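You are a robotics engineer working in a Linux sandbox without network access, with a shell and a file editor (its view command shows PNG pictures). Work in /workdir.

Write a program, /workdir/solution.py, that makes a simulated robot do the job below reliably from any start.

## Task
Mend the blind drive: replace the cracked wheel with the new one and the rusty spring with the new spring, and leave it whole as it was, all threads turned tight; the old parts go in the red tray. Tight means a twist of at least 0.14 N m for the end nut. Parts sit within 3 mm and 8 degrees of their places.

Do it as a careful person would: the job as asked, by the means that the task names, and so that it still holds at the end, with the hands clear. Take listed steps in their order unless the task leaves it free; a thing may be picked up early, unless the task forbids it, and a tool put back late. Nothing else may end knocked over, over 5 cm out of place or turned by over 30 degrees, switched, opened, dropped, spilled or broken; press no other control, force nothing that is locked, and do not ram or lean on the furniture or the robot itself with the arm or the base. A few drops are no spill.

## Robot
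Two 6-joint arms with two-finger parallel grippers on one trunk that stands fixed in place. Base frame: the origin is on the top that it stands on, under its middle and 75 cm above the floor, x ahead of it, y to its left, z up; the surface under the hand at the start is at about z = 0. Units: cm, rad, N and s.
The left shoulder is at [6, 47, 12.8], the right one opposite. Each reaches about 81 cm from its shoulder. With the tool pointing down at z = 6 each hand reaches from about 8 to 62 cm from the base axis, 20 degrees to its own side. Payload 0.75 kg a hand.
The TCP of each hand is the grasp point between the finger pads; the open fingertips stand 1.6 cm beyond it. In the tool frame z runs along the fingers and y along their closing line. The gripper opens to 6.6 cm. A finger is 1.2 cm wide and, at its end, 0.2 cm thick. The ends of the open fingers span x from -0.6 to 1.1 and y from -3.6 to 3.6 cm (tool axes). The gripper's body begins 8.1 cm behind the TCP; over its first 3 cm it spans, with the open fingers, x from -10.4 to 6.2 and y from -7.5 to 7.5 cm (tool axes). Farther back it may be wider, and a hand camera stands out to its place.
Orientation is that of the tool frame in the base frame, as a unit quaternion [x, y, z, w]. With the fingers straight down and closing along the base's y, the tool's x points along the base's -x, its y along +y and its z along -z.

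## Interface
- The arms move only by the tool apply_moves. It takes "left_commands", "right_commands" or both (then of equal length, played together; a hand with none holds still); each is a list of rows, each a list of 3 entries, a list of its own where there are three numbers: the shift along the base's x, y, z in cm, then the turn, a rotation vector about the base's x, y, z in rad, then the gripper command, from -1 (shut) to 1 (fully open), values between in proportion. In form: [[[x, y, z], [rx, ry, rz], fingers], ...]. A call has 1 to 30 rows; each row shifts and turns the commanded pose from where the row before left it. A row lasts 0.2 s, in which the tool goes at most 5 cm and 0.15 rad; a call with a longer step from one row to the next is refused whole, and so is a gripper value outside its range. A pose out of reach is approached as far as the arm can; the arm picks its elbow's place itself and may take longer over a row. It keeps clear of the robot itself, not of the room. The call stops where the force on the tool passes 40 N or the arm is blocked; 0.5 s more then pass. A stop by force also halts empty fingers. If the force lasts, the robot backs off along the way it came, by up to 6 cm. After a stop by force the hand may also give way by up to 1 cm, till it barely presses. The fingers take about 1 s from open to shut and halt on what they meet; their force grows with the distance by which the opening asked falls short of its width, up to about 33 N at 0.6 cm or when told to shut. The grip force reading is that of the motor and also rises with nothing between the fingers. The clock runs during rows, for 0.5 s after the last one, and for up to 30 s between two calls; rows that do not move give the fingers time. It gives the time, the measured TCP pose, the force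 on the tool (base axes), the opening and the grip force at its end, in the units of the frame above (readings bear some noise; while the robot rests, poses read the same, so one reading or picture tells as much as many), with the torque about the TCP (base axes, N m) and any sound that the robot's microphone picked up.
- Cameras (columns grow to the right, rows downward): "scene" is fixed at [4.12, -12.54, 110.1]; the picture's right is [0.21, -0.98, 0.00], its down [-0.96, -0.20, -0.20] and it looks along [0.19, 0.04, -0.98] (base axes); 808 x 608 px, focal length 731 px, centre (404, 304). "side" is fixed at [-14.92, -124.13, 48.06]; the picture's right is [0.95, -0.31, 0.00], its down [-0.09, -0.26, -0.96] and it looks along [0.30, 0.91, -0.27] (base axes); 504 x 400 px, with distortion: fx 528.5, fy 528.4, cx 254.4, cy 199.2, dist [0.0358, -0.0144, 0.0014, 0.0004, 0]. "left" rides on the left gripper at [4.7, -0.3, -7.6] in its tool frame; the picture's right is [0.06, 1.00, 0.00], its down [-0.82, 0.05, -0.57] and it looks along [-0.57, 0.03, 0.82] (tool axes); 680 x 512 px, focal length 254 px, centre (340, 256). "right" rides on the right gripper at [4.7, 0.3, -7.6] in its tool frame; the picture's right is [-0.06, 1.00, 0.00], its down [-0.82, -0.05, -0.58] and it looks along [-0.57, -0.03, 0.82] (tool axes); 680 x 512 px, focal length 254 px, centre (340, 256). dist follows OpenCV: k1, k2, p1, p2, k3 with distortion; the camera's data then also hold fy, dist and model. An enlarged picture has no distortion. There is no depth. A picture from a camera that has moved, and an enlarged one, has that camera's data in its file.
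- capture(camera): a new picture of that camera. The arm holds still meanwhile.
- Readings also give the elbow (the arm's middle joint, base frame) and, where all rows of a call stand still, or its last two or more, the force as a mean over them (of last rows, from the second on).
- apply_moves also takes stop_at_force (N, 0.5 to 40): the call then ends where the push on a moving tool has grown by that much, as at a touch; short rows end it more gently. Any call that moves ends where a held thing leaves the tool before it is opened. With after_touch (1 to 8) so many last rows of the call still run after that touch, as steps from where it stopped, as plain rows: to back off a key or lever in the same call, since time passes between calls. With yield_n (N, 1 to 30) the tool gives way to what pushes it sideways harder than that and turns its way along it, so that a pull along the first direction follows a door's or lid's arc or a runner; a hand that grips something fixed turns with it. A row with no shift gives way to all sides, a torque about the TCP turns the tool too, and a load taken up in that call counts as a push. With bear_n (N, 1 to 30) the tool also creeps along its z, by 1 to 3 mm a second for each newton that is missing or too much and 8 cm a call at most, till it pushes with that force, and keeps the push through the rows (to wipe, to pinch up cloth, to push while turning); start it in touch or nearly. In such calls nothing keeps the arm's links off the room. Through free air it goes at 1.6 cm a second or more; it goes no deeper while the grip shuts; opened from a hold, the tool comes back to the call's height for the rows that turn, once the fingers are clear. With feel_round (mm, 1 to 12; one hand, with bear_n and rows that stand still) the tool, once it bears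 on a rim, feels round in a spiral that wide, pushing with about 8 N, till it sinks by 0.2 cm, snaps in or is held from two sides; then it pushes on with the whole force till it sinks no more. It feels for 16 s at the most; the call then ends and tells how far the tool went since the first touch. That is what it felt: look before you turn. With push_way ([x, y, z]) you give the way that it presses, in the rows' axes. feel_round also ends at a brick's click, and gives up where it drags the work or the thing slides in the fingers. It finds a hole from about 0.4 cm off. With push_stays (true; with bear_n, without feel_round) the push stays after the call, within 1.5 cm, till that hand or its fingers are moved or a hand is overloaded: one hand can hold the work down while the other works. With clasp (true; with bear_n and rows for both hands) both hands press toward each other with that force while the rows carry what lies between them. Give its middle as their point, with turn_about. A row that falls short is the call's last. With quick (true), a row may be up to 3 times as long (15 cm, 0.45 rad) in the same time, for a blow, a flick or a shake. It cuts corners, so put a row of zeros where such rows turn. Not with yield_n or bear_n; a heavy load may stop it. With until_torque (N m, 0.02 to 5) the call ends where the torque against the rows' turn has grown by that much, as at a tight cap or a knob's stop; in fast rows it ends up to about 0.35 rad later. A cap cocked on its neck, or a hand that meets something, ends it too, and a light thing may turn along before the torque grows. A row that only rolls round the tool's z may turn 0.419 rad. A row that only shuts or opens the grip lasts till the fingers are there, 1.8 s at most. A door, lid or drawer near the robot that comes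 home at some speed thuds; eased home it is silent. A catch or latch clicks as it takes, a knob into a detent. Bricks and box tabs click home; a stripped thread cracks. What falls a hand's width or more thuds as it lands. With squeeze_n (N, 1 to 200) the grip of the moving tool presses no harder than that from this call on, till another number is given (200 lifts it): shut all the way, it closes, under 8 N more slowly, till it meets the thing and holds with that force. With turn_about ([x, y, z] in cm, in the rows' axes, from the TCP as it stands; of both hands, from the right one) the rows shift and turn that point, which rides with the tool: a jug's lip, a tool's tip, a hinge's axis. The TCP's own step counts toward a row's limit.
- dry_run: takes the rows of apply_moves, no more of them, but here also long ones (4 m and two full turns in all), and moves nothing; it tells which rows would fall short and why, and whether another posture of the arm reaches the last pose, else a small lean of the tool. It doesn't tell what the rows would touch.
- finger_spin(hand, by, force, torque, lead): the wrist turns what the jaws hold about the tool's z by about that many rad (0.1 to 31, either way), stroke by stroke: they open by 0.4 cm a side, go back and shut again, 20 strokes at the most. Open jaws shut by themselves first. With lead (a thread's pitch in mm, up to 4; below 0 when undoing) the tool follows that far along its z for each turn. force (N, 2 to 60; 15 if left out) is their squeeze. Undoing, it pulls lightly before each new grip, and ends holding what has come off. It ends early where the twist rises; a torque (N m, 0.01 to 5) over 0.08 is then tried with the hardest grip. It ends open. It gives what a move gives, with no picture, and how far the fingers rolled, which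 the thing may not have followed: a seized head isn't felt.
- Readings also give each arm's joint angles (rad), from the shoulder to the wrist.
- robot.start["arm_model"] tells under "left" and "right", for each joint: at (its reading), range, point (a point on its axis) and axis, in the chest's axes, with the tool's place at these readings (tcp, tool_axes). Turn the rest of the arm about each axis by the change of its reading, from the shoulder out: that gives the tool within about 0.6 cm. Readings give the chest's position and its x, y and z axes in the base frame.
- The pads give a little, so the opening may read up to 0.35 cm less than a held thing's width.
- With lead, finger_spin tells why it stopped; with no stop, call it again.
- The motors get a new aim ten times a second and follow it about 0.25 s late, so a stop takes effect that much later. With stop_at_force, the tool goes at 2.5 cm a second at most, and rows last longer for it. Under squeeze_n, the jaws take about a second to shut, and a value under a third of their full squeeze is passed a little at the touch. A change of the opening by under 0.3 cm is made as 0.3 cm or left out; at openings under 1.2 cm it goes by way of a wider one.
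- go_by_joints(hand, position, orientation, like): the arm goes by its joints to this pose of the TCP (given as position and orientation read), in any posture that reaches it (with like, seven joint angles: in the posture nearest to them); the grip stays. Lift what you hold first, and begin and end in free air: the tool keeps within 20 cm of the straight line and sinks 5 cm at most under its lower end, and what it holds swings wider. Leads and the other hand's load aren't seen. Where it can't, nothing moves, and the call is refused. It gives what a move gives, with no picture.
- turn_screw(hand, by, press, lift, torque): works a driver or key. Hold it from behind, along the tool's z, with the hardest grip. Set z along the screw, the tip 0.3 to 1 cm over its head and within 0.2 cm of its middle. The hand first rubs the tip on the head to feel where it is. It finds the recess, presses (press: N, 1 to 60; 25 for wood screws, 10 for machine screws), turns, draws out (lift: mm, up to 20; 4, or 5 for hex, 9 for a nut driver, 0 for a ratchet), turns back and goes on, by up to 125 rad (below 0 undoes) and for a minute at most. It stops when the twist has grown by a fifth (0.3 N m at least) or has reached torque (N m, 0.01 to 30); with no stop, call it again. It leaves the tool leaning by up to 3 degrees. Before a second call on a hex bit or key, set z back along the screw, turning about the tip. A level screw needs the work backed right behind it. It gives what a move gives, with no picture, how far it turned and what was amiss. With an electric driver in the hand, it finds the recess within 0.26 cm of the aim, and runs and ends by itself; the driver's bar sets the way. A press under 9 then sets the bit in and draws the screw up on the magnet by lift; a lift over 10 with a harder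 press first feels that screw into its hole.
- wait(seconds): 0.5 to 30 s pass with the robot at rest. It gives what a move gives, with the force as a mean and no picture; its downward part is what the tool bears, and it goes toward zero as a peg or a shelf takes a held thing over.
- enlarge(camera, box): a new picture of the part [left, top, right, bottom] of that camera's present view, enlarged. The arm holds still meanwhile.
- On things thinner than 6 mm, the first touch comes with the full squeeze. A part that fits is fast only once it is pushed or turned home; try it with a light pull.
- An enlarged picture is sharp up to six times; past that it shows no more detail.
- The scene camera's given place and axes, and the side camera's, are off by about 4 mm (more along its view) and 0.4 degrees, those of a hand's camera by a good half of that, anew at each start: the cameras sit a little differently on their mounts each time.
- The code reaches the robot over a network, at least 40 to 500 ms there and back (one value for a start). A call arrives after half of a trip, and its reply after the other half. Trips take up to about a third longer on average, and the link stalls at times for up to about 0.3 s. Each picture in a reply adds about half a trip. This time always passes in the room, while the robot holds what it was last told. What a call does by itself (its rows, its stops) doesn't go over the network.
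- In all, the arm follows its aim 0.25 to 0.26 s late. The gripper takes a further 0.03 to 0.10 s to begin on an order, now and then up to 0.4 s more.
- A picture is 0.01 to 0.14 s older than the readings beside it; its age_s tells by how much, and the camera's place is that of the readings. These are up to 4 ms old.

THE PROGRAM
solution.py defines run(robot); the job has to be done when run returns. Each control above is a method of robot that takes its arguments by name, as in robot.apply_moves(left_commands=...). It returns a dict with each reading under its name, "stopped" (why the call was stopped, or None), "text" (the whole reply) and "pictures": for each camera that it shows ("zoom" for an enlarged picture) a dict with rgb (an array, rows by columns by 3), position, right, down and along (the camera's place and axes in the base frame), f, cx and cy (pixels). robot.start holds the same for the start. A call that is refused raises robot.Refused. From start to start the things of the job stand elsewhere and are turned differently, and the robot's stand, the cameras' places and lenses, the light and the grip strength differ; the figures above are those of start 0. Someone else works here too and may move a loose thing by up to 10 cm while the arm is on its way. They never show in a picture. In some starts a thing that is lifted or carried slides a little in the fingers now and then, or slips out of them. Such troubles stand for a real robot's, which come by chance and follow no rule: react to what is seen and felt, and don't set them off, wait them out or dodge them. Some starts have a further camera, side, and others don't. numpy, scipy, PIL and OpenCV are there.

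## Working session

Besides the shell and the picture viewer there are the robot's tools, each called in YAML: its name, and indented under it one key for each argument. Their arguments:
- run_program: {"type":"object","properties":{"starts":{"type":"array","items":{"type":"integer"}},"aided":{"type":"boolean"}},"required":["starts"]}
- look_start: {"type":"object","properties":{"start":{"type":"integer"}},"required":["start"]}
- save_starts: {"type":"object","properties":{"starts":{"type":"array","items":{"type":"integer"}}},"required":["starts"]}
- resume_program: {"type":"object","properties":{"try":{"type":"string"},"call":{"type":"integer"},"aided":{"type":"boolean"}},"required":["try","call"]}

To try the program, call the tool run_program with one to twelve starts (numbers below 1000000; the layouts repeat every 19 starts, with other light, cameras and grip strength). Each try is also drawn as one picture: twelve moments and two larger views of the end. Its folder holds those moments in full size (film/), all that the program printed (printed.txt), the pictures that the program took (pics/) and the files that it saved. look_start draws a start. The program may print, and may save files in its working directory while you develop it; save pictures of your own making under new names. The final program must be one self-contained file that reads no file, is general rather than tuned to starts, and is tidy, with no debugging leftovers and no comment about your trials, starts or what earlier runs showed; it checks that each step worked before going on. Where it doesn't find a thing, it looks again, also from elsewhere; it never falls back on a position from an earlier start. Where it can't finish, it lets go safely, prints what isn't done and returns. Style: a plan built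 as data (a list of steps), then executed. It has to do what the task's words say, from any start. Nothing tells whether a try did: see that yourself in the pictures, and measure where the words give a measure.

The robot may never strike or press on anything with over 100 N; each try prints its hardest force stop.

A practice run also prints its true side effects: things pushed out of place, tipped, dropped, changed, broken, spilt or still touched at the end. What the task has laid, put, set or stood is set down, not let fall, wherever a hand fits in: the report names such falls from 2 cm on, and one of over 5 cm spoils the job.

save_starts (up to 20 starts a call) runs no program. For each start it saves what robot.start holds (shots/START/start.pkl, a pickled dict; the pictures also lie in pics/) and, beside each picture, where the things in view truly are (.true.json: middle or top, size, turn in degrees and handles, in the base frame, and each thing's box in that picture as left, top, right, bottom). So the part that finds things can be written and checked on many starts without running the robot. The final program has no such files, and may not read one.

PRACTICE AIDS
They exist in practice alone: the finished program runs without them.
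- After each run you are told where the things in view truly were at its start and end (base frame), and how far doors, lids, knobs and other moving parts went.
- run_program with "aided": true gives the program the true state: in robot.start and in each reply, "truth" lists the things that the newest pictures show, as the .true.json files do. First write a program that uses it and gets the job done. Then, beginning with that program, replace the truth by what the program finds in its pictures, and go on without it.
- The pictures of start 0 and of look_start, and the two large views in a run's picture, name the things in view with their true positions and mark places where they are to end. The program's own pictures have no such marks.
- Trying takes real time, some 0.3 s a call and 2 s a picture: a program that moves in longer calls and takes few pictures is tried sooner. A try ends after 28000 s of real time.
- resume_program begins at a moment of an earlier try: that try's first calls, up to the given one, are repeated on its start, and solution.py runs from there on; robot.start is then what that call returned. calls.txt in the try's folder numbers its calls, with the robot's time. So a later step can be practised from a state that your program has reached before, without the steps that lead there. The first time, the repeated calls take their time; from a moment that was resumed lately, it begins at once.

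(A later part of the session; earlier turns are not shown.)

run_program:
  starts: [101,122,144,164,184,204,224,244,264,284,306,327]
  aided: true

```text
start 101: the program ran to its end; ended at 786 s after 506 calls; force stops 0; side effects: none; picture: runs/019_start101/film.png
truly, at the start (base frame, cm): blind bracket block middle [31.1, 6.7, 5.8], turned -71.0 degrees; chain guard middle [31.1, 6.7, 3.9], turned -71.0 degrees; new wheel middle [24.1, 29.0, 1.9], turned 69.0 degrees; new spring middle [36.2, 25.8, 1.5], turned 60.0 degrees; tube adapter middle [31.1, 6.7, 6.5], turned -71.0 degrees; brass collar middle [31.1, 6.7, 8.7], turned -71.0 degrees; end nut middle [31.1, 6.7, 10.0], turned -71.0 degrees; cracked wheel middle [31.1, 6.7, 4.7], turned -71.0 degrees; red tray top [27.5, -23.8, 1.0], turned -86.0 degrees; green work board middle [32.6, 4.6, 0.3], turned -86.0 degrees; red tray middle [27.5, -23.8, 1.7], turned -86.0 degrees; blind drive leaflet middle [61.9, 2.7, 13.3], turned -90.0 degrees; square bowl middle [43.5, 59.5, 17.1], turned -85.0 degrees
truly, at the end (base frame, cm): blind bracket block middle [31.3, 6.5, 5.8], turned -71.0 degrees; chain guard middle [31.3, 6.4, 3.9], turned -66.0 degrees; new wheel middle [31.2, 6.4, 4.7], turned 31.0 degrees; new spring middle [31.3, 6.5, 6.9], turned -9.0 degrees; tube adapter middle [31.3, 6.5, 6.5], turned -70.0 degrees; brass collar middle [31.3, 6.4, 8.8], turned -71.0 degrees; end nut middle [31.3, 6.5, 10.0], turned 166.0 degrees; cracked wheel middle [27.8, -25.7, 2.3], turned -87.0 degrees; rusty spring middle [27.3, -20.3, 1.9], turned -86.0 degrees; red tray top [27.6, -23.8, 1.0], turned -86.0 degrees; square bowl middle [43.5, 59.5, 17.1], turned -85.0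 degrees; red tray middle [27.6, -23.8, 1.7], turned -86.0 degrees; wire rack middle [49.4, 66.1, 8.6], turned -97.0 degrees; square bowl middle [44.5, 72.5, 17.2], turned -103.0 degrees; square bowl middle [53.9, 71.1, 17.1], turned -88.0 degrees; square bowl middle [60.5, -45.2, 2.2], turned -52.0 degrees
[0 0s] end nut pin -> table
[5 9s] end nut pin -> table
[6 9s] end nut pin -> table
[73 127s] end nut hand -> table
[85 147s] brass collar pin -> table
[97 164s] brass collar hand -> table
[108 179s] tube adapter pin -> table
[121 199s] tube adapter hand -> table
[134 218s] rusty spring pin -> tray
[147 238s] rusty spring hand -> tray
[158 253s] rusty spring table -> tray
[173 278s] rusty spring hand -> tray
[185 296s] cracked wheel pin -> tray
[203 329s] cracked wheel hand -> tray
[214 343s] cracked wheel table -> tray
[223 363s] cracked wheel hand -> tray
[235 378s] new wheel unknown -> pin
[238 383s] new wheel table -> pin
[246 396s] new wheel hand -> pin
[277 434s] new wheel likely pin -> pin
[279 435s] new spring unknown -> pin
[282 440s] new spring table -> pin
[290 457s] new spring hand -> pin
[316 489s] new spring likely pin -> pin
[318 490s] tube adapter table -> pin
[326 502s] tube adapter hand -> pin
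[354 535s] tube adapter likely pin -> pin
[356 536s] brass collar table -> pin
[364 549s] brass collar hand -> pin
[384 574s] brass collar likely pin -> pin
[386 575s] end nut table -> pin
[394 588s] end nut hand -> pin
[417 615s] end nut likely pin -> pin
[419 616s] end nut pin -> tight
   STOP 482 stopped in row 23 (left hand): the torque grew by the amount asked; the commanded pose is now the measured one
The blind drive is mended.

start 122: the program ran to its end; ended at 949 s after 604 calls; force stops 0; side effects: none; picture: runs/019_start122/film.png
truly, at the start (base frame, cm): blind bracket block middle [28.1, 5.5, 5.8], turned -66.0 degrees; chain guard middle [28.1, 5.5, 3.9], turned -66.0 degrees; new wheel middle [23.0, 31.0, 1.9], turned -165.0 degrees; new spring middle [37.0, 26.3, 1.5], turned 28.0 degrees; tube adapter middle [28.1, 5.5, 6.5], turned -66.0 degrees; brass collar middle [28.1, 5.5, 8.7], turned -66.0 degrees; end nut middle [28.1, 5.5, 10.0], turned -66.0 degrees; cracked wheel middle [28.1, 5.5, 4.7], turned -66.0 degrees; red tray top [27.2, -20.1, 1.0], turned -88.0 degrees; red tray middle [27.2, -20.1, 1.7], turned -88.0 degrees; green work board middle [33.1, 8.1, 0.3], turned -88.0 degrees; blind drive leaflet middle [61.6, 15.1, 13.3], turned -88.0 degrees; square bowl middle [57.1, -40.5, 2.2], turned -84.0 degrees
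truly, at the end (base frame, cm): blind bracket block middle [28.1, 5.6, 5.8], turned -66.0 degrees; chain guard middle [28.1, 5.6, 3.9], turned -50.0 degrees; new wheel middle [28.1, 5.6, 4.7], turned 160.0 degrees; new spring middle [28.1, 5.7, 6.9], turned -10.0 degrees; tube adapter middle [28.1, 5.6, 6.5], turned -98.0 degrees; brass collar middle [28.1, 5.6, 8.8], turned -70.0 degrees; end nut middle [28.1, 5.6, 10.0], turned -139.0 degrees; cracked wheel middle [27.7, -22.1, 2.3], turned -72.0 degrees; rusty spring middle [27.0, -16.7, 1.9], turned -57.0 degrees; red tray top [27.3, -19.9, 1.0], turned -88.0 degrees; red tray middle [27.3, -19.9, 1.7], turned -88.0 degrees; square bowl middle [51.6, 66.6, 17.1], turned -84.0 degrees; square bowl middle [57.1, -40.5, 2.2], turned -84.0 degrees; green work board middle [33.1, 8.2, 0.3], turned -88.0 degrees; wire rack middle [57.5, 73.2, 8.6], turned -96.0 degrees; square bowl middle [52.6, 79.6, 17.2], turned -102.0 degrees
[0 0s] end nut pin -> table
[5 9s] end nut pin -> table
[6 9s] end nut pin -> table
[80 135s] end nut hand -> table
[94 157s] brass collar pin -> table
[106 175s] brass collar hand -> table
[118 196s] tube adapter pin -> table
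[132 222s] tube adapter hand -> table
[145 240s] rusty spring pin -> tray
[158 260s] rusty spring hand -> tray
[169 274s] rusty spring table -> tray
[181 297s] rusty spring hand -> tray
[193 314s] cracked wheel pin -> tray
cracked wheel: the chain guard comes up with it
[224 365s] cracked wheel likely pin -> tray
[226 366s] cracked wheel pin -> tray
cracked wheel: the chain guard comes up with it
[256 409s] cracked wheel likely pin -> tray
[258 410s] cracked wheel pin -> tray
cracked wheel: the chain guard comes up with it
[288 454s] cracked wheel likely pin -> tray
[290 455s] cracked wheel pin -> tray
[307 481s] cracked wheel hand -> tray
[318 495s] cracked wheel table -> tray
[327 515s] cracked wheel hand -> tray
[339 531s] new wheel unknown -> pin
[342 535s] new wheel table -> pin
[350 548s] new wheel hand -> pin
[381 588s] new wheel likely pin -> pin
[383 590s] new spring unknown -> pin
[386 594s] new spring table -> pin
[394 608s] new spring hand -> pin
[420 642s] new spring likely pin -> pin
[422 643s] tube adapter table -> pin
[430 656s] tube adapter hand -> pin
[458 690s] tube adapter likely pin -> pin
[460 692s] brass collar table -> pin
[469 710s] brass collar hand -> pin
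[490 742s] brass collar likely pin -> pin
[492 743s] end nut table -> pin
[500 757s] end nut hand -> pin
[515 776s] end nut likely pin -> pin
[517 777s] end nut pin -> tight
   STOP 579 stopped in row 24 (left hand): the torque grew by the amount asked; the commanded pose is now the measured one
The blind drive is mended.

start 144: the program ran to its end; ended at 1056 s after 615 calls; force stops 0; side effects: none; picture: runs/019_start144/film.png
truly, at the start (base frame, cm): blind bracket block middle [38.2, 8.9, 5.8], turned -112.0 degrees; chain guard middle [38.2, 8.9, 3.9], turned -112.0 degrees; new wheel middle [18.2, 20.6, 1.8], turned -99.0 degrees; new spring middle [34.3, 20.2, 1.5], turned 105.0 degrees; tube adapter middle [38.2, 8.9, 6.5], turned -112.0 degrees; brass collar middle [38.2, 8.9, 8.8], turned -112.0 degrees; end nut middle [38.2, 8.9, 10.0], turned -112.0 degrees; cracked wheel middle [38.2, 8.9, 4.7], turned -112.0 degrees; red tray top [27.7, -22.9, 1.0], turned -89.0 degrees; red tray middle [27.7, -22.9, 1.7], turned -89.0 degrees; green work board middle [34.0, 5.2, 0.3], turned -89.0 degrees; blind drive leaflet middle [61.8, 5.0, 13.3], turned -90.0 degrees
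truly, at the end (base frame, cm): blind bracket block middle [38.1, 9.1, 5.8], turned -112.0 degrees; chain guard middle [38.1, 9.1, 3.9], turned -88.0 degrees; new wheel middle [38.1, 9.1, 4.7], turned -92.0 degrees; new spring middle [38.1, 9.1, 6.9], turned 53.0 degrees; tube adapter middle [38.1, 9.1, 6.5], turned -113.0 degrees; brass collar middle [38.1, 9.1, 8.8], turned -113.0 degrees; end nut middle [38.1, 9.1, 10.0], turned 150.0 degrees; cracked wheel middle [27.8, -25.1, 2.3], turned -73.0 degrees; rusty spring middle [27.9, -19.5, 1.9], turned -121.0 degrees; red tray top [27.9, -22.8, 1.0], turned -89.0 degrees; square bowl middle [46.2, 58.4, 17.1], turned -97.0 degrees; red tray middle [27.9, -22.8, 1.7], turned -89.0 degrees; wire rack middle [53.3, 63.6, 8.6], turned -109.0 degrees; square bowl middle [49.9, 70.9, 17.2], turned -115.0 degrees; square bowl middle [59.3, -41.7, 2.2], turned -71.0 degrees; square bowl middle [58.8, 67.5, 17.1], turned -100.0 degrees
[0 0s] end nut pin -> table
[5 9s] end nut pin -> table
[6 9s] end nut pin -> table
[78 146s] end nut hand -> table
[91 175s] brass collar pin -> table
[105 200s] brass collar hand -> table
[116 216s] tube adapter pin -> table
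[129 238s] tube adapter hand -> table
[140 255s] rusty spring pin -> tray
[155 279s] rusty spring hand -> tray
[166 295s] rusty spring table -> tray
[179 321s] rusty spring hand -> tray
[191 340s] cracked wheel pin -> tray
cracked wheel: the chain guard comes up with it
[222 395s] cracked wheel likely pin -> tray
[224 396s] cracked wheel pin -> tray
cracked wheel: the chain guard comes up with it
[255 446s] cracked wheel likely pin -> tray
[257 447s] cracked wheel pin -> tray
cracked wheel: the chain guard comes up with it
[287 494s] cracked wheel likely pin -> tray
[289 495s] cracked wheel pin -> tray
[306 523s] cracked wheel hand -> tray
[317 539s] cracked wheel table -> tray
[326 560s] cracked wheel hand -> tray
[338 581s] new wheel unknown -> pin
[341 585s] new wheel table -> pin
[349 601s] new wheel hand -> pin
[380 645s] new wheel likely pin -> pin
[382 646s] new spring unknown -> pin
[385 651s] new spring table -> pin
[394 676s] new spring hand -> pin
[420 712s] new spring likely pin -> pin
[422 713s] tube adapter table -> pin
[430 727s] tube adapter hand -> pin
[459 768s] tube adapter likely pin -> pin
[461 769s] brass collar table -> pin
[469 783s] brass collar hand -> pin
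[489 811s] brass collar likely pin -> pin
[491 812s] end nut table -> pin
[500 831s] end nut hand -> pin
[518 859s] end nut likely pin -> pin
[520 860s] end nut pin -> tight
   STOP 582 stopped in row 21 (left hand): the torque grew by the amount asked; the commanded pose is now the measured one
The blind drive is mended.

start 164: the program ran to its end; ended at 1200 s after 664 calls; force stops 0; side effects: none; picture: runs/019_start164/film.png
truly, at the start (base frame, cm): blind bracket block middle [30.2, -4.4, 5.8], turned -130.0 degrees; chain guard middle [30.2, -4.4, 3.9], turned -130.0 degrees; new wheel middle [17.9, 24.8, 1.9], turned 10.0 degrees; new spring middle [35.8, 25.2, 1.5], turned 88.0 degrees; tube adapter middle [30.2, -4.4, 6.5], turned -130.0 degrees; brass collar middle [30.2, -4.4, 8.7], turned -130.0 degrees; end nut middle [30.2, -4.4, 10.0], turned -130.0 degrees; cracked wheel middle [30.2, -4.4, 4.7], turned -130.0 degrees; red tray top [23.8, -24.4, 1.0], turned -89.0 degrees; green work board middle [30.5, 3.6, 0.3], turned -89.0 degrees; blind drive leaflet middle [58.8, 4.2, 13.3], turned -94.0 degrees; red tray middle [23.8, -24.4, 1.7], turned -89.0 degrees
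truly, at the end (base frame, cm): blind bracket block middle [30.3, -4.4, 5.8], turned -130.0 degrees; chain guard middle [30.3, -4.4, 3.9], turned -101.0 degrees; new wheel middle [30.3, -4.4, 4.7], turned -27.0 degrees; new spring middle [30.3, -4.4, 6.9], turned -75.0 degrees; tube adapter middle [30.3, -4.4, 6.5], turned -134.0 degrees; brass collar middle [30.3, -4.4, 8.8], turned -166.0 degrees; end nut middle [30.3, -4.4, 10.0], turned 123.0 degrees; cracked wheel middle [24.1, -26.5, 2.3], turned -127.0 degrees; rusty spring middle [24.0, -21.1, 1.9], turned -120.0 degrees; red tray top [23.9, -24.4, 1.0], turned -90.0 degrees; square bowl middle [45.9, 58.9, 17.1], turned -86.0 degrees; red tray middle [23.9, -24.4, 1.7], turned -90.0 degrees; wire rack middle [51.9, 65.4, 8.6], turned -98.0 degrees; square bowl middle [47.2, 71.9, 17.2], turned -104.0 degrees; square bowl middle [59.1, -46.7, 2.2], turned -102.0 degrees; square bowl middle [56.6, 70.3, 17.1], turned -89.0 degrees
[0 0s] end nut pin -> table
[5 10s] end nut pin -> table
[6 10s] end nut pin -> table
[75 152s] end nut hand -> table
[89 182s] brass collar pin -> table
[102 204s] brass collar hand -> table
[114 226s] tube adapter pin -> table
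[127 249s] tube adapter hand -> table
[140 274s] rusty spring pin -> tray
[153 296s] rusty spring hand -> tray
[165 316s] cracked wheel pin -> tray
cracked wheel: the chain guard comes up with it
[195 369s] cracked wheel likely pin -> tray
[197 370s] cracked wheel pin -> tray
cracked wheel: the chain guard comes up with it
[227 421s] cracked wheel likely pin -> tray
[229 422s] cracked wheel pin -> tray
cracked wheel: the chain guard comes up with it
[259 473s] cracked wheel likely pin -> tray
[261 474s] cracked wheel pin -> tray
cracked wheel: the chain guard comes up with it
[293 527s] cracked wheel likely pin -> tray
[295 528s] cracked wheel pin -> tray
[312 558s] cracked wheel hand -> tray
[324 578s] new wheel unknown -> pin
[327 582s] new wheel table -> pin
[338 605s] new wheel hand -> pin
[351 628s] new wheel table -> pin
[361 652s] new wheel hand -> pin
[394 701s] new wheel likely pin -> pin
[396 703s] new spring unknown -> pin
[400 709s] new spring table -> pin
[408 725s] new spring hand -> pin
[420 747s] new spring table -> pin
[430 773s] new spring hand -> pin
[457 818s] new spring likely pin -> pin
[459 819s] tube adapter table -> pin
[467 834s] tube adapter hand -> pin
[495 876s] tube adapter likely pin -> pin
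[497 877s] brass collar table -> pin
brass collar: it is not where it was
[501 888s] brass collar unknown -> pin
[519 917s] brass collar table -> pin
[527 934s] brass collar hand -> pin
[546 962s] brass collar likely pin -> pin
[548 963s] end nut table -> pin
[556 980s] end nut hand -> pin
[573 1005s] end nut likely pin -> pin
[575 1006s] end nut pin -> tight
   STOP 640 stopped in row 24 (right hand): the torque grew by the amount asked; the commanded pose is now the measured one
The blind drive is mended.

start 184: the program ran to its end; ended at 970 s after 550 calls; force stops 0; side effects: none; picture: runs/019_start184/film.png
truly, at the start (base frame, cm): blind bracket block middle [28.4, 2.1, 5.8], turned -78.0 degrees; chain guard middle [28.4, 2.1, 3.9], turned -78.0 degrees; new wheel middle [14.3, 23.8, 1.9], turned 74.0 degrees; new spring middle [35.2, 19.4, 1.5], turned -128.0 degrees; tube adapter middle [28.4, 2.1, 6.5], turned -78.0 degrees; brass collar middle [28.4, 2.1, 8.7], turned -78.0 degrees; end nut middle [28.4, 2.1, 10.0], turned -78.0 degrees; cracked wheel middle [28.4, 2.1, 4.7], turned -78.0 degrees; red tray top [18.6, -23.5, 1.0], turned -94.0 degrees; green work board middle [27.6, 3.9, 0.3], turned -94.0 degrees; blind drive leaflet middle [56.8, -0.9, 13.3], turned -89.0 degrees; red tray middle [18.6, -23.5, 1.7], turned -94.0 degrees; square bowl middle [44.0, 57.9, 17.1], turned -81.0 degrees
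truly, at the end (base frame, cm): blind bracket block middle [28.0, 2.9, 5.8], turned -77.0 degrees; chain guard middle [28.1, 2.9, 3.9], turned -69.0 degrees; new wheel middle [28.1, 2.9, 4.7], turned 56.0 degrees; new spring middle [28.1, 3.0, 6.9], turned 122.0 degrees; tube adapter middle [28.1, 2.9, 6.5], turned -108.0 degrees; brass collar middle [28.1, 2.9, 8.8], turned -48.0 degrees; end nut middle [28.0, 2.9, 10.0], turned -155.0 degrees; cracked wheel middle [18.4, -25.2, 2.3], turned 116.0 degrees; rusty spring middle [19.0, -19.7, 1.9], turned 85.0 degrees; red tray top [18.7, -23.1, 1.0], turned -94.0 degrees; square bowl middle [44.0, 57.9, 17.1], turned -81.0 degrees; red tray middle [18.7, -23.1, 1.7], turned -94.0 degrees; wire rack middle [49.4, 64.9, 8.6], turned -93.0 degrees; square bowl middle [44.1, 70.9, 17.2], turned -99.0 degrees; square bowl middle [54.9, -51.5, 2.2], turned -60.0 degrees; square bowl middle [53.6, 70.1, 17.1], turned -84.0 degrees
[0 0s] end nut pin -> table
[5 9s] end nut pin -> table
[6 9s] end nut pin -> table
[79 145s] end nut hand -> table
   STOP 82 stopped in row 7 (left hand): the held thing left the tool; the commanded pose is now the measured one
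end nut: the left arm was stopped: stopped in row 7 (left hand): the held thing left the tool; the commanded pose is now the measured one
[86 162s] end nut unknown -> table
[89 166s] brass collar pin -> table
[101 187s] brass collar hand -> table
[112 204s] tube adapter pin -> table
[125 226s] tube adapter hand -> table
[138 248s] rusty spring pin -> tray
[153 272s] rusty spring hand -> tray
[165 293s] rusty spring table -> tray
[181 328s] rusty spring hand -> tray
[194 350s] cracked wheel pin -> tray
cracked wheel: the chain guard comes up with it
[225 405s] cracked wheel likely pin -> tray
[227 406s] cracked wheel pin -> tray
[244 435s] cracked wheel hand -> tray
[259 470s] cracked wheel table -> tray
[271 495s] cracked wheel hand -> tray
[285 518s] new wheel unknown -> pin
[288 524s] new wheel table -> pin
[296 540s] new wheel hand -> pin
[328 587s] new wheel likely pin -> pin
[330 588s] new spring unknown -> pin
[333 593s] new spring table -> pin
[341 609s] new spring hand -> pin
[366 646s] new spring likely pin -> pin
[368 647s] tube adapter table -> pin
[377 662s] tube adapter hand -> pin
[405 701s] tube adapter likely pin -> pin
[407 702s] brass collar table -> pin
[415 716s] brass collar hand -> pin
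[435 744s] brass collar likely pin -> pin
[437 746s] end nut table -> pin
[445 760s] end nut hand -> pin
[462 783s] end nut likely pin -> pin
[464 784s] end nut pin -> tight
   STOP 524 stopped in row 25 (left hand): the torque grew by the amount asked; the commanded pose is now the measured one
The blind drive is mended.

start 204: the program ran to its end; ended at 981 s after 624 calls; force stops 0; side effects: none; picture: runs/019_start204/film.png
truly, at the start (base frame, cm): blind bracket block middle [29.3, 0.4, 5.8], turned -49.0 degrees; chain guard middle [29.3, 0.4, 3.9], turned -49.0 degrees; new wheel middle [15.0, 20.9, 1.9], turned 161.0 degrees; new spring middle [35.9, 17.6, 1.5], turned -128.0 degrees; tube adapter middle [29.3, 0.4, 6.5], turned -49.0 degrees; brass collar middle [29.3, 0.4, 8.7], turned -49.0 degrees; end nut middle [29.3, 0.4, 10.0], turned -49.0 degrees; cracked wheel middle [29.3, 0.4, 4.7], turned -49.0 degrees; red tray top [23.0, -27.5, 1.0], turned -87.0 degrees; red tray middle [23.0, -27.5, 1.7], turned -87.0 degrees; green work board middle [28.6, 0.8, 0.3], turned -87.0 degrees; blind drive leaflet middle [56.8, 0.0, 13.3], turned -90.0 degrees; square bowl middle [51.2, -49.9, 2.2], turned -126.0 degrees
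truly, at the end (base frame, cm): blind bracket block middle [29.3, 0.4, 5.8], turned -50.0 degrees; chain guard middle [29.3, 0.4, 3.9], turned -33.0 degrees; new wheel middle [29.3, 0.4, 4.7], turned 172.0 degrees; new spring middle [29.2, 0.4, 6.9], turned -121.0 degrees; tube adapter middle [29.3, 0.4, 6.5], turned -50.0 degrees; brass collar middle [29.3, 0.4, 8.8], turned 163.0 degrees; end nut middle [29.3, 0.4, 10.0], turned -146.0 degrees; cracked wheel middle [23.6, -29.3, 2.3], turned -168.0 degrees; rusty spring middle [23.3, -24.3, 1.9], turned -146.0 degrees; red tray top [23.1, -27.5, 1.0], turned -87.0 degrees; square bowl middle [45.3, 50.2, 17.1], turned -78.0 degrees; square bowl middle [44.8, 63.3, 17.2], turned -96.0 degrees; red tray middle [23.1, -27.5, 1.7], turned -87.0 degrees; wire rack middle [50.4, 57.5, 8.6], turned -90.0 degrees; square bowl middle [51.2, -49.9, 2.2], turned -126.0 degrees; square bowl middle [54.3, 62.9, 17.1], turned -81.0 degrees
[0 0s] end nut pin -> table
[5 9s] end nut pin -> table
[6 9s] end nut pin -> table
[80 130s] end nut hand -> table
[92 151s] brass collar pin -> table
[108 176s] brass collar hand -> table
[119 189s] tube adapter pin -> table
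[133 214s] tube adapter hand -> table
[146 234s] rusty spring pin -> tray
[159 254s] rusty spring hand -> tray
[170 269s] rusty spring table -> tray
[180 296s] rusty spring hand -> tray
[192 314s] cracked wheel pin -> tray
cracked wheel: the chain guard comes up with it
[224 365s] cracked wheel likely pin -> tray
[226 366s] cracked wheel pin -> tray
cracked wheel: the chain guard comes up with it
[256 408s] cracked wheel likely pin -> tray
[258 409s] cracked wheel pin -> tray
[276 434s] cracked wheel hand -> tray
[287 448s] cracked wheel table -> tray
   STOP 299 stopped in row 5 (right hand): the held thing left the tool; the commanded pose is now the measured one
cracked wheel: the right arm was stopped: stopped in row 5 (right hand): the held thing left the tool; the commanded pose is now the measured one
[303 480s] cracked wheel unknown -> tray
[306 485s] cracked wheel table -> tray
[315 502s] cracked wheel hand -> tray
[328 521s] new wheel unknown -> pin
[331 525s] new wheel table -> pin
[339 539s] new wheel hand -> pin
[372 578s] new wheel likely pin -> pin
[374 579s] new spring unknown -> pin
[377 584s] new spring table -> pin
[387 600s] new spring hand -> pin
[413 631s] new spring likely pin -> pin
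[415 632s] tube adapter table -> pin
[425 647s] tube adapter hand -> pin
[453 682s] tube adapter likely pin -> pin
[455 682s] brass collar table -> pin
[464 701s] brass collar hand -> pin
[478 726s] brass collar table -> pin
[488 750s] brass collar hand -> pin
[509 777s] brass collar likely pin -> pin
[511 778s] end nut table -> pin
[519 791s] end nut hand -> pin
[534 809s] end nut likely pin -> pin
[536 810s] end nut pin -> tight
   STOP 600 stopped in row 28 (left hand): the torque grew by the amount asked; the commanded pose is now the measured one
The blind drive is mended.

start 224: the program ran to its end; ended at 828 s after 534 calls; force stops 0; side effects: none; picture: runs/019_start224/film.png
truly, at the start (base frame, cm): blind bracket block middle [32.7, 4.4, 5.8], turned -80.0 degrees; chain guard middle [32.7, 4.4, 3.9], turned -80.0 degrees; new wheel middle [18.9, 25.7, 1.9], turned 178.0 degrees; new spring middle [28.0, 21.4, 1.5], turned -167.0 degrees; tube adapter middle [32.7, 4.4, 6.5], turned -80.0 degrees; brass collar middle [32.7, 4.4, 8.7], turned -80.0 degrees; end nut middle [32.7, 4.4, 10.0], turned -80.0 degrees; cracked wheel middle [32.7, 4.4, 4.7], turned -80.0 degrees; red tray top [19.2, -26.3, 1.0], turned -91.0 degrees; green work board middle [26.7, 1.6, 0.3], turned -91.0 degrees; red tray middle [19.2, -26.3, 1.7], turned -91.0 degrees; blind drive leaflet middle [57.1, 0.9, 13.3], turned -92.0 degrees; square bowl middle [49.0, 50.3, 17.1], turned -79.0 degrees; square bowl middle [54.0, -43.7, 2.2], turned -98.0 degrees
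truly, at the end (base frame, cm): blind bracket block middle [32.7, 4.5, 5.8], turned -80.0 degrees; chain guard middle [32.7, 4.5, 3.9], turned -72.0 degrees; new wheel middle [32.7, 4.5, 4.7], turned 160.0 degrees; new spring middle [32.7, 4.5, 6.9], turned -156.0 degrees; tube adapter middle [32.7, 4.5, 6.5], turned -79.0 degrees; brass collar middle [32.7, 4.5, 8.8], turned -78.0 degrees; end nut middle [32.7, 4.5, 10.0], turned 162.0 degrees; cracked wheel middle [18.9, -28.1, 2.3], turned -30.0 degrees; rusty spring middle [19.5, -23.2, 1.9], turned -88.0 degrees; red tray top [19.3, -26.2, 1.0], turned -91.0 degrees; square bowl middle [49.0, 50.3, 17.1], turned -79.0 degrees; red tray middle [19.3, -26.2, 1.7], turned -91.0 degrees; square bowl middle [48.8, 63.3, 17.2], turned -97.0 degrees; wire rack middle [54.2, 57.4, 8.6], turned -91.0 degrees; square bowl middle [54.0, -43.7, 2.2], turned -98.0 degrees; square bowl middle [58.3, 62.8, 17.1], turned -82.0 degrees
[0 0s] end nut pin -> table
[5 9s] end nut pin -> table
[6 9s] end nut pin -> table
[81 132s] end nut hand -> table
[93 154s] brass collar pin -> table
[105 170s] brass collar hand -> table
[116 185s] tube adapter pin -> table
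[129 204s] tube adapter hand -> table
[140 220s] rusty spring pin -> tray
[153 240s] rusty spring hand -> tray
[164 254s] rusty spring table -> tray
[179 279s] rusty spring hand -> tray
[192 297s] cracked wheel pin -> tray
[210 330s] cracked wheel hand -> tray
[221 344s] cracked wheel table -> tray
cracked wheel: it is not where it was
[226 361s] cracked wheel unknown -> tray
[229 366s] cracked wheel table -> tray
[237 382s] cracked wheel hand -> tray
[250 401s] new wheel unknown -> pin
[253 405s] new wheel table -> pin
[261 419s] new wheel hand -> pin
[293 459s] new wheel likely pin -> pin
[295 460s] new spring unknown -> pin
[298 465s] new spring table -> pin
[307 479s] new spring hand -> pin
[334 512s] new spring likely pin -> pin
[336 513s] tube adapter table -> pin
[346 528s] tube adapter hand -> pin
[387 580s] tube adapter likely pin -> pin
[389 581s] brass collar table -> pin
[397 594s] brass collar hand -> pin
[417 619s] brass collar likely pin -> pin
[419 620s] end nut table -> pin
[427 633s] end nut hand -> pin
[443 652s] end nut likely pin -> pin
[445 653s] end nut pin -> tight
   STOP 511 stopped in row 22 (left hand): the torque grew by the amount asked; the commanded pose is now the measured one
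The blind drive is mended.

start 244: the program ran to its end; ended at 671 s after 451 calls; force stops 0; side effects: none; picture: runs/019_start244/film.png
truly, at the start (base frame, cm): blind bracket block middle [37.0, 15.9, 5.8], turned -96.0 degrees; chain guard middle [37.0, 15.9, 3.9], turned -96.0 degrees; new wheel middle [24.3, 24.0, 1.9], turned 27.0 degrees; new spring middle [32.7, 6.0, 1.5], turned -171.0 degrees; tube adapter middle [37.0, 15.9, 6.5], turned -96.0 degrees; brass collar middle [37.0, 15.9, 8.7], turned -96.0 degrees; end nut middle [37.0, 15.9, 10.0], turned -96.0 degrees; cracked wheel middle [37.0, 15.9, 4.7], turned -96.0 degrees; red tray top [17.5, -27.5, 1.0], turned -95.0 degrees; square bowl middle [44.8, 50.3, 17.1], turned -74.0 degrees; green work board middle [27.1, -0.3, 0.3], turned -95.0 degrees; wire rack middle [49.4, 57.9, 8.6], turned -86.0 degrees; square bowl middle [43.4, 63.3, 17.2], turned -92.0 degrees; square bowl middle [53.0, 63.6, 17.1], turned -77.0 degrees; blind drive leaflet middle [57.0, 2.2, 13.3], turned -89.0 degrees; red tray middle [17.5, -27.5, 1.7], turned -95.0 degrees
truly, at the end (base frame, cm): blind bracket block middle [37.2, 15.8, 5.8], turned -96.0 degrees; chain guard middle [37.2, 15.8, 3.9], turned -50.0 degrees; new wheel middle [24.4, 24.0, 1.9], turned 27.0 degrees; new spring middle [32.8, 6.0, 1.5], turned -171.0 degrees; tube adapter middle [18.3, 13.6, 2.4], turned -119.0 degrees; brass collar middle [18.4, 20.0, 1.1], turned -119.0 degrees; end nut middle [24.7, 15.9, 1.3], turned 156.0 degrees; cracked wheel middle [37.2, 15.8, 4.7], turned -50.0 degrees; rusty spring middle [18.0, -24.1, 1.9], turned -93.0 degrees; red tray top [17.6, -27.4, 1.0], turned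 -95.0 degrees; square bowl middle [44.8, 50.3, 17.1], turned -74.0 degrees; red tray middle [17.6, -27.4, 1.7], turned -95.0 degrees; wire rack middle [49.4, 57.9, 8.6], turned -86.0 degrees; square bowl middle [51.6, -46.9, 2.2], turned -58.0 degrees; red towel middle [1.6, 69.0, 2.1], its own corners [[4.6, 74.1, 0.1], [6.0, 62.7, 0.1], [1.4, 65.2, 3.7], [-1.1, 79.6, 0.1]], 27% lying open
[0 0s] end nut pin -> table
[5 9s] end nut pin -> table
[6 9s] end nut pin -> table
[77 134s] end nut hand -> table
[89 156s] brass collar pin -> table
[101 174s] brass collar hand -> table
[112 189s] tube adapter pin -> table
[125 208s] tube adapter hand -> table
[136 223s] rusty spring pin -> tray
[149 242s] rusty spring hand -> tray
[160 257s] rusty spring table -> tray
[175 282s] rusty spring hand -> tray
[187 299s] cracked wheel pin -> tray
cracked wheel: the chain guard comes up with it
[221 352s] cracked wheel likely pin -> tray
[223 353s] cracked wheel pin -> tray
cracked wheel: the chain guard comes up with it
[253 396s] cracked wheel likely pin -> tray
[255 397s] cracked wheel pin -> tray
cracked wheel: the chain guard comes up with it
[285 439s] cracked wheel likely pin -> tray
[287 440s] cracked wheel pin -> tray
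cracked wheel: the chain guard comes up with it
[318 485s] cracked wheel likely pin -> tray
[320 486s] cracked wheel pin -> tray
cracked wheel: the chain guard comes up with it
[350 529s] cracked wheel likely pin -> tray
[352 530s] cracked wheel pin -> tray
cracked wheel: the chain guard comes up with it
[383 575s] cracked wheel likely pin -> tray
[385 577s] cracked wheel pin -> tray
cracked wheel: the chain guard comes up with it
[416 621s] cracked wheel likely pin -> tray
[418 622s] cracked wheel pin -> tray
cracked wheel: the chain guard comes up with it
gave up on the cracked wheel. Not done: put the cracked wheel in the tray; fit the new wheel; fit the new spring; put the tube adapter back; put the brass collar back; put the end nut back; turn the end nut tight.

start 264: the program ran to its end; ended at 890 s after 510 calls; force stops 0; side effects: none; picture: runs/019_start264/film.png
truly, at the start (base frame, cm): blind bracket block middle [26.6, 8.3, 5.8], turned -94.0 degrees; chain guard middle [26.6, 8.3, 3.9], turned -94.0 degrees; new wheel middle [21.7, 24.6, 1.9], turned 158.0 degrees; new spring middle [32.1, 26.1, 1.5], turned 166.0 degrees; tube adapter middle [26.6, 8.3, 6.5], turned -94.0 degrees; brass collar middle [26.6, 8.3, 8.7], turned -94.0 degrees; end nut middle [26.6, 8.3, 10.0], turned -94.0 degrees; cracked wheel middle [26.6, 8.3, 4.7], turned -94.0 degrees; red tray top [27.3, -23.8, 1.0], turned -89.0 degrees; green work board middle [34.1, 4.3, 0.3], turned -89.0 degrees; red tray middle [27.3, -23.8, 1.7], turned -89.0 degrees; square bowl middle [48.9, 60.7, 17.1], turned -76.0 degrees; blind drive leaflet middle [61.6, -0.9, 13.3], turned -89.0 degrees; wire rack middle [53.8, 68.1, 8.6], turned -88.0 degrees
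truly, at the end (base frame, cm): blind bracket block middle [26.4, 8.5, 5.8], turned -94.0 degrees; chain guard middle [26.4, 8.5, 3.9], turned -88.0 degrees; new wheel middle [26.4, 8.5, 4.7], turned 152.0 degrees; new spring middle [26.4, 8.6, 6.9], turned 130.0 degrees; tube adapter middle [26.4, 8.5, 6.5], turned -94.0 degrees; brass collar middle [26.4, 8.5, 8.8], turned -126.0 degrees; end nut middle [26.4, 8.5, 10.0], turned -162.0 degrees; cracked wheel middle [27.2, -25.7, 2.3], turned -120.0 degrees; rusty spring middle [27.2, -20.1, 1.9], turned -58.0 degrees; red tray top [27.4, -23.7, 1.0], turned -89.0 degrees; square bowl middle [48.9, 60.7, 17.1], turned -76.0 degrees; red tray middle [27.4, -23.7, 1.7], turned -89.0 degrees; square bowl middle [55.6, -40.5, 2.2], turned -79.0 degrees; wire rack middle [53.8, 68.1, 8.6], turned -88.0 degrees
[0 0s] end nut pin -> table
[5 10s] end nut pin -> table
[6 10s] end nut pin -> table
[76 144s] end nut hand -> table
[90 170s] brass collar pin -> table
[102 191s] brass collar hand -> table
[115 211s] tube adapter pin -> table
[128 233s] tube adapter hand -> table
[142 256s] rusty spring pin -> tray
[155 278s] rusty spring hand -> tray
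[166 294s] rusty spring table -> tray
[178 321s] rusty spring hand -> tray
[190 340s] cracked wheel pin -> tray
[208 377s] cracked wheel hand -> tray
[219 392s] cracked wheel table -> tray
[228 414s] cracked wheel hand -> tray
[240 433s] new wheel unknown -> pin
[243 437s] new wheel table -> pin
[251 452s] new wheel hand -> pin
[282 495s] new wheel likely pin -> pin
[284 497s] new spring unknown -> pin
[287 502s] new spring table -> pin
[295 517s] new spring hand -> pin
[320 552s] new spring likely pin -> pin
[322 554s] tube adapter table -> pin
[330 568s] tube adapter hand -> pin
[358 606s] tube adapter likely pin -> pin
[360 608s] brass collar table -> pin
[368 622s] brass collar hand -> pin
[387 650s] brass collar likely pin -> pin
[389 651s] end nut table -> pin
[397 666s] end nut hand -> pin
[413 690s] end nut likely pin -> pin
[415 691s] end nut pin -> tight
   STOP 475 stopped in row 27 (left hand): the torque grew by the amount asked; the commanded pose is now the measured one
The blind drive is mended.

start 284: the program ran to its end; ended at 647 s after 438 calls; force stops 0; side effects: none; picture: runs/019_start284/film.png
truly, at the start (base frame, cm): blind bracket block middle [28.3, 4.1, 5.8], turned -75.0 degrees; chain guard middle [28.3, 4.1, 3.9], turned -75.0 degrees; new wheel middle [17.6, 27.4, 1.8], turned -15.0 degrees; new spring middle [38.2, 9.1, 1.5], turned -161.0 degrees; tube adapter middle [28.3, 4.1, 6.5], turned -75.0 degrees; brass collar middle [28.3, 4.1, 8.8], turned -75.0 degrees; end nut middle [28.3, 4.1, 10.0], turned -75.0 degrees; cracked wheel middle [28.3, 4.1, 4.7], turned -75.0 degrees; red tray top [25.9, -20.4, 1.0], turned -90.0 degrees; green work board middle [33.1, 7.6, 0.3], turned -90.0 degrees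; red tray middle [25.9, -20.4, 1.7], turned -90.0 degrees; blind drive leaflet middle [62.2, 7.3, 13.3], turned -90.0 degrees
truly, at the end (base frame, cm): blind bracket block middle [28.3, 4.2, 5.8], turned -75.0 degrees; chain guard middle [28.3, 4.2, 3.9], turned -41.0 degrees; new wheel middle [17.6, 27.4, 1.8], turned -15.0 degrees; new spring middle [38.2, 9.1, 1.5], turned -161.0 degrees; tube adapter middle [37.1, 15.6, 2.4], turned -63.0 degrees; brass collar middle [22.8, 22.9, 1.1], turned -61.0 degrees; end nut middle [24.3, 16.9, 1.3], turned 165.0 degrees; cracked wheel middle [28.3, 4.2, 4.7], turned -41.0 degrees; rusty spring middle [26.2, -16.8, 1.9], turned -91.0 degrees; red tray top [25.9, -20.3, 1.0], turned -90.0 degrees; square bowl middle [49.6, 60.5, 17.1], turned -83.0 degrees; red tray middle [25.9, -20.3, 1.7], turned -90.0 degrees; wire rack middle [55.3, 67.2, 8.6], turned -95.0 degrees; square bowl middle [59.1, -38.7, 2.2], turned -117.0 degrees; green work board middle [33.1, 7.6, 0.3], turned -90.0 degrees
[0 0s] end nut pin -> table
[5 9s] end nut pin -> table
[6 9s] end nut pin -> table
[80 133s] end nut hand -> table
[92 155s] brass collar pin -> table
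[104 171s] brass collar hand -> table
[115 186s] tube adapter pin -> table
[128 206s] tube adapter hand -> table
[141 226s] rusty spring pin -> tray
[154 245s] rusty spring hand -> tray
[165 260s] rusty spring table -> tray
[177 283s] rusty spring hand -> tray
[189 300s] cracked wheel pin -> tray
cracked wheel: the chain guard comes up with it
[220 350s] cracked wheel likely pin -> tray
[222 352s] cracked wheel pin -> tray
cracked wheel: the chain guard comes up with it
[254 397s] cracked wheel likely pin -> tray
[256 398s] cracked wheel pin -> tray
cracked wheel: it caught on the pin
   STOP 298 stopped in row 14 (left hand): the held thing left the tool; the commanded pose is now the measured one
cracked wheel: the left arm was stopped: stopped in row 14 (left hand): the held thing left the tool; the commanded pose is now the measured one
[300 458s] cracked wheel likely pin -> tray
[303 460s] cracked wheel pin -> tray
cracked wheel: the chain guard comes up with it
[333 502s] cracked wheel likely pin -> tray
[335 503s] cracked wheel pin -> tray
cracked wheel: the chain guard comes up with it
[368 549s] cracked wheel likely pin -> tray
[370 550s] cracked wheel pin -> tray
cracked wheel: the chain guard comes up with it
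[403 596s] cracked wheel likely pin -> tray
[405 598s] cracked wheel pin -> tray
cracked wheel: the chain guard comes up with it
gave up on the cracked wheel. Not done: put the cracked wheel in the tray; fit the new wheel; fit the new spring; put the tube adapter back; put the brass collar back; put the end nut back; turn the end nut tight.

start 306: the program ran to its end; ended at 676 s after 452 calls; force stops 0; side effects: none; picture: runs/019_start306/film.png
truly, at the start (base frame, cm): blind bracket block middle [35.8, 11.5, 5.8], turned -60.0 degrees; chain guard middle [35.8, 11.5, 3.9], turned -60.0 degrees; new wheel middle [24.5, 36.4, 1.9], turned -25.0 degrees; new spring middle [37.1, 25.7, 1.5], turned 153.0 degrees; tube adapter middle [35.8, 11.5, 6.5], turned -60.0 degrees; brass collar middle [35.8, 11.5, 8.7], turned -60.0 degrees; end nut middle [35.8, 11.5, 10.0], turned -60.0 degrees; cracked wheel middle [35.8, 11.5, 4.7], turned -60.0 degrees; red tray top [24.4, -17.3, 1.0], turned -93.0 degrees; green work board middle [33.1, 10.2, 0.3], turned -93.0 degrees; red tray middle [24.4, -17.3, 1.7], turned -93.0 degrees; square bowl middle [52.4, 59.6, 17.1], turned -63.0 degrees; blind drive leaflet middle [62.3, 10.6, 13.3], turned -91.0 degrees; square bowl middle [48.6, 72.1, 17.2], turned -81.0 degrees; wire rack middle [55.5, 67.9, 8.6], turned -75.0 degrees
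truly, at the end (base frame, cm): blind bracket block middle [36.1, 11.2, 5.8], turned -59.0 degrees; chain guard middle [36.1, 11.2, 3.9], turned -26.0 degrees; new wheel middle [24.6, 36.4, 1.9], turned -25.0 degrees; new spring middle [37.2, 25.6, 1.5], turned 153.0 degrees; tube adapter middle [13.9, 21.2, 1.8], turned -92.0 degrees; brass collar middle [14.3, 28.1, 0.5], turned -93.0 degrees; end nut middle [23.6, 18.1, 1.3], turned -167.0 degrees; cracked wheel middle [36.1, 11.2, 4.7], turned -26.0 degrees; rusty spring middle [24.8, -14.0, 1.9], turned -97.0 degrees; red tray top [24.5, -17.3, 1.0], turned -94.0 degrees; square bowl middle [52.4, 59.6, 17.1], turned -63.0 degrees; red tray middle [24.5, -17.3, 1.7], turned -94.0 degrees; square bowl middle [48.6, 72.1, 17.2], turned -81.0 degrees; wire rack middle [55.5, 67.9, 8.6], turned -75.0 degrees; square bowl middle [59.1, -34.7, 2.2], turned -58.0 degrees; green work board middle [33.1, 10.1, 0.3], turned -94.0 degrees
[0 0s] end nut pin -> table
[5 9s] end nut pin -> table
[6 9s] end nut pin -> table
[79 134s] end nut hand -> table
[91 160s] brass collar pin -> table
[103 178s] brass collar hand -> table
[117 198s] tube adapter pin -> table
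[131 219s] tube adapter hand -> table
[144 237s] rusty spring pin -> tray
[157 258s] rusty spring hand -> tray
[168 272s] rusty spring table -> tray
[180 295s] rusty spring hand -> tray
[192 312s] cracked wheel pin -> tray
cracked wheel: the chain guard comes up with it
[223 362s] cracked wheel likely pin -> tray
[225 363s] cracked wheel pin -> tray
cracked wheel: the chain guard comes up with it
[256 406s] cracked wheel likely pin -> tray
[258 407s] cracked wheel pin -> tray
cracked wheel: the chain guard comes up with it
[288 451s] cracked wheel likely pin -> tray
[290 452s] cracked wheel pin -> tray
cracked wheel: the chain guard comes up with it
[321 495s] cracked wheel likely pin -> tray
[323 496s] cracked wheel pin -> tray
cracked wheel: the chain guard comes up with it
[354 540s] cracked wheel likely pin -> tray
[356 541s] cracked wheel pin -> tray
cracked wheel: the chain guard comes up with it
[386 583s] cracked wheel likely pin -> tray
[388 585s] cracked wheel pin -> tray
cracked wheel: the chain guard comes up with it
[418 627s] cracked wheel likely pin -> tray
[420 628s] cracked wheel pin -> tray
cracked wheel: the chain guard comes up with it
gave up on the cracked wheel. Not done: put the cracked wheel in the tray; fit the new wheel; fit the new spring; put the tube adapter back; put the brass collar back; put the end nut back; turn the end nut tight.

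start 327: the program ran to its end; ended at 938 s after 539 calls; force stops 0; side effects: none; picture: runs/019_start327/film.png
truly, at the start (base frame, cm): blind bracket block middle [25.7, -6.5, 5.8], turned -108.0 degrees; chain guard middle [25.7, -6.5, 3.9], turned -108.0 degrees; new wheel middle [24.4, 24.1, 1.9], turned -180.0 degrees; new spring middle [31.4, 22.8, 1.5], turned -137.0 degrees; tube adapter middle [25.7, -6.5, 6.5], turned -108.0 degrees; brass collar middle [25.7, -6.5, 8.7], turned -108.0 degrees; end nut middle [25.7, -6.5, 10.0], turned -108.0 degrees; cracked wheel middle [25.7, -6.5, 4.7], turned -108.0 degrees; red tray top [24.1, -24.5, 1.0], turned -93.0 degrees; green work board middle [32.6, 3.1, 0.3], turned -93.0 degrees; red tray middle [24.1, -24.5, 1.7], turned -93.0 degrees; blind drive leaflet middle [61.4, 9.5, 13.3], turned -91.0 degrees; square bowl middle [55.6, -43.4, 2.2], turned -99.0 degrees
truly, at the end (base frame, cm): blind bracket block middle [25.6, -6.7, 5.8], turned -109.0 degrees; chain guard middle [25.6, -6.7, 3.9], turned -91.0 degrees; new wheel middle [25.6, -6.7, 4.7], turned -169.0 degrees; new spring middle [25.6, -6.8, 6.9], turned 144.0 degrees; tube adapter middle [25.6, -6.7, 6.5], turned -78.0 degrees; brass collar middle [25.6, -6.7, 8.8], turned -104.0 degrees; end nut middle [25.6, -6.7, 10.0], turned 177.0 degrees; cracked wheel middle [24.0, -26.8, 2.3], turned -82.0 degrees; rusty spring middle [24.5, -21.0, 1.9], turned -92.0 degrees; red tray top [24.1, -24.5, 1.0], turned -93.0 degrees; red tray middle [24.1, -24.5, 1.7], turned -93.0 degrees; square bowl middle [51.3, 59.7, 17.1], turned -72.0 degrees; square bowl middle [55.6, -43.4, 2.2], turned -99.0 degrees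; square bowl middle [49.5, 72.6, 17.2], turned -90.0 degrees; wire rack middle [55.6, 67.4, 8.6], turned -84.0 degrees; red towel middle [6.6, 74.0, 2.1], its own corners [[9.6, 79.1, 0.1], [11.0, 67.7, 0.1], [6.4, 70.2, 3.7], [3.9, 84.6, 0.1]], 27% lying open
[0 0s] end nut pin -> table
[5 10s] end nut pin -> table
[6 10s] end nut pin -> table
[72 140s] end nut hand -> table
[86 166s] brass collar pin -> table
[98 188s] brass collar hand -> table
[111 211s] tube adapter pin -> table
[124 232s] tube adapter hand -> table
[137 255s] rusty spring pin -> tray
[150 276s] rusty spring hand -> tray
[162 293s] cracked wheel pin -> tray
cracked wheel: the chain guard comes up with it
[192 343s] cracked wheel likely pin -> tray
[194 345s] cracked wheel pin -> tray
[211 373s] cracked wheel hand -> tray
[223 392s] new wheel unknown -> pin
[226 397s] new wheel table -> pin
[237 418s] new wheel hand -> pin
[248 434s] new wheel table -> pin
[257 456s] new wheel hand -> pin
[288 500s] new wheel likely pin -> pin
[290 501s] new spring unknown -> pin
[293 506s] new spring table -> pin
[301 522s] new spring hand -> pin
[313 540s] new spring table -> pin
[322 562s] new spring hand -> pin
[348 599s] new spring likely pin -> pin
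[350 600s] tube adapter table -> pin
[358 614s] tube adapter hand -> pin
[386 652s] tube adapter likely pin -> pin
[388 654s] brass collar table -> pin
[396 669s] brass collar hand -> pin
[416 697s] brass collar likely pin -> pin
[418 698s] end nut table -> pin
[426 714s] end nut hand -> pin
[442 738s] end nut likely pin -> pin
[444 740s] end nut pin -> tight
   STOP 506 stopped in row 20 (right hand): the torque grew by the amount asked; the commanded pose is now the measured one
The blind drive is mended.
```

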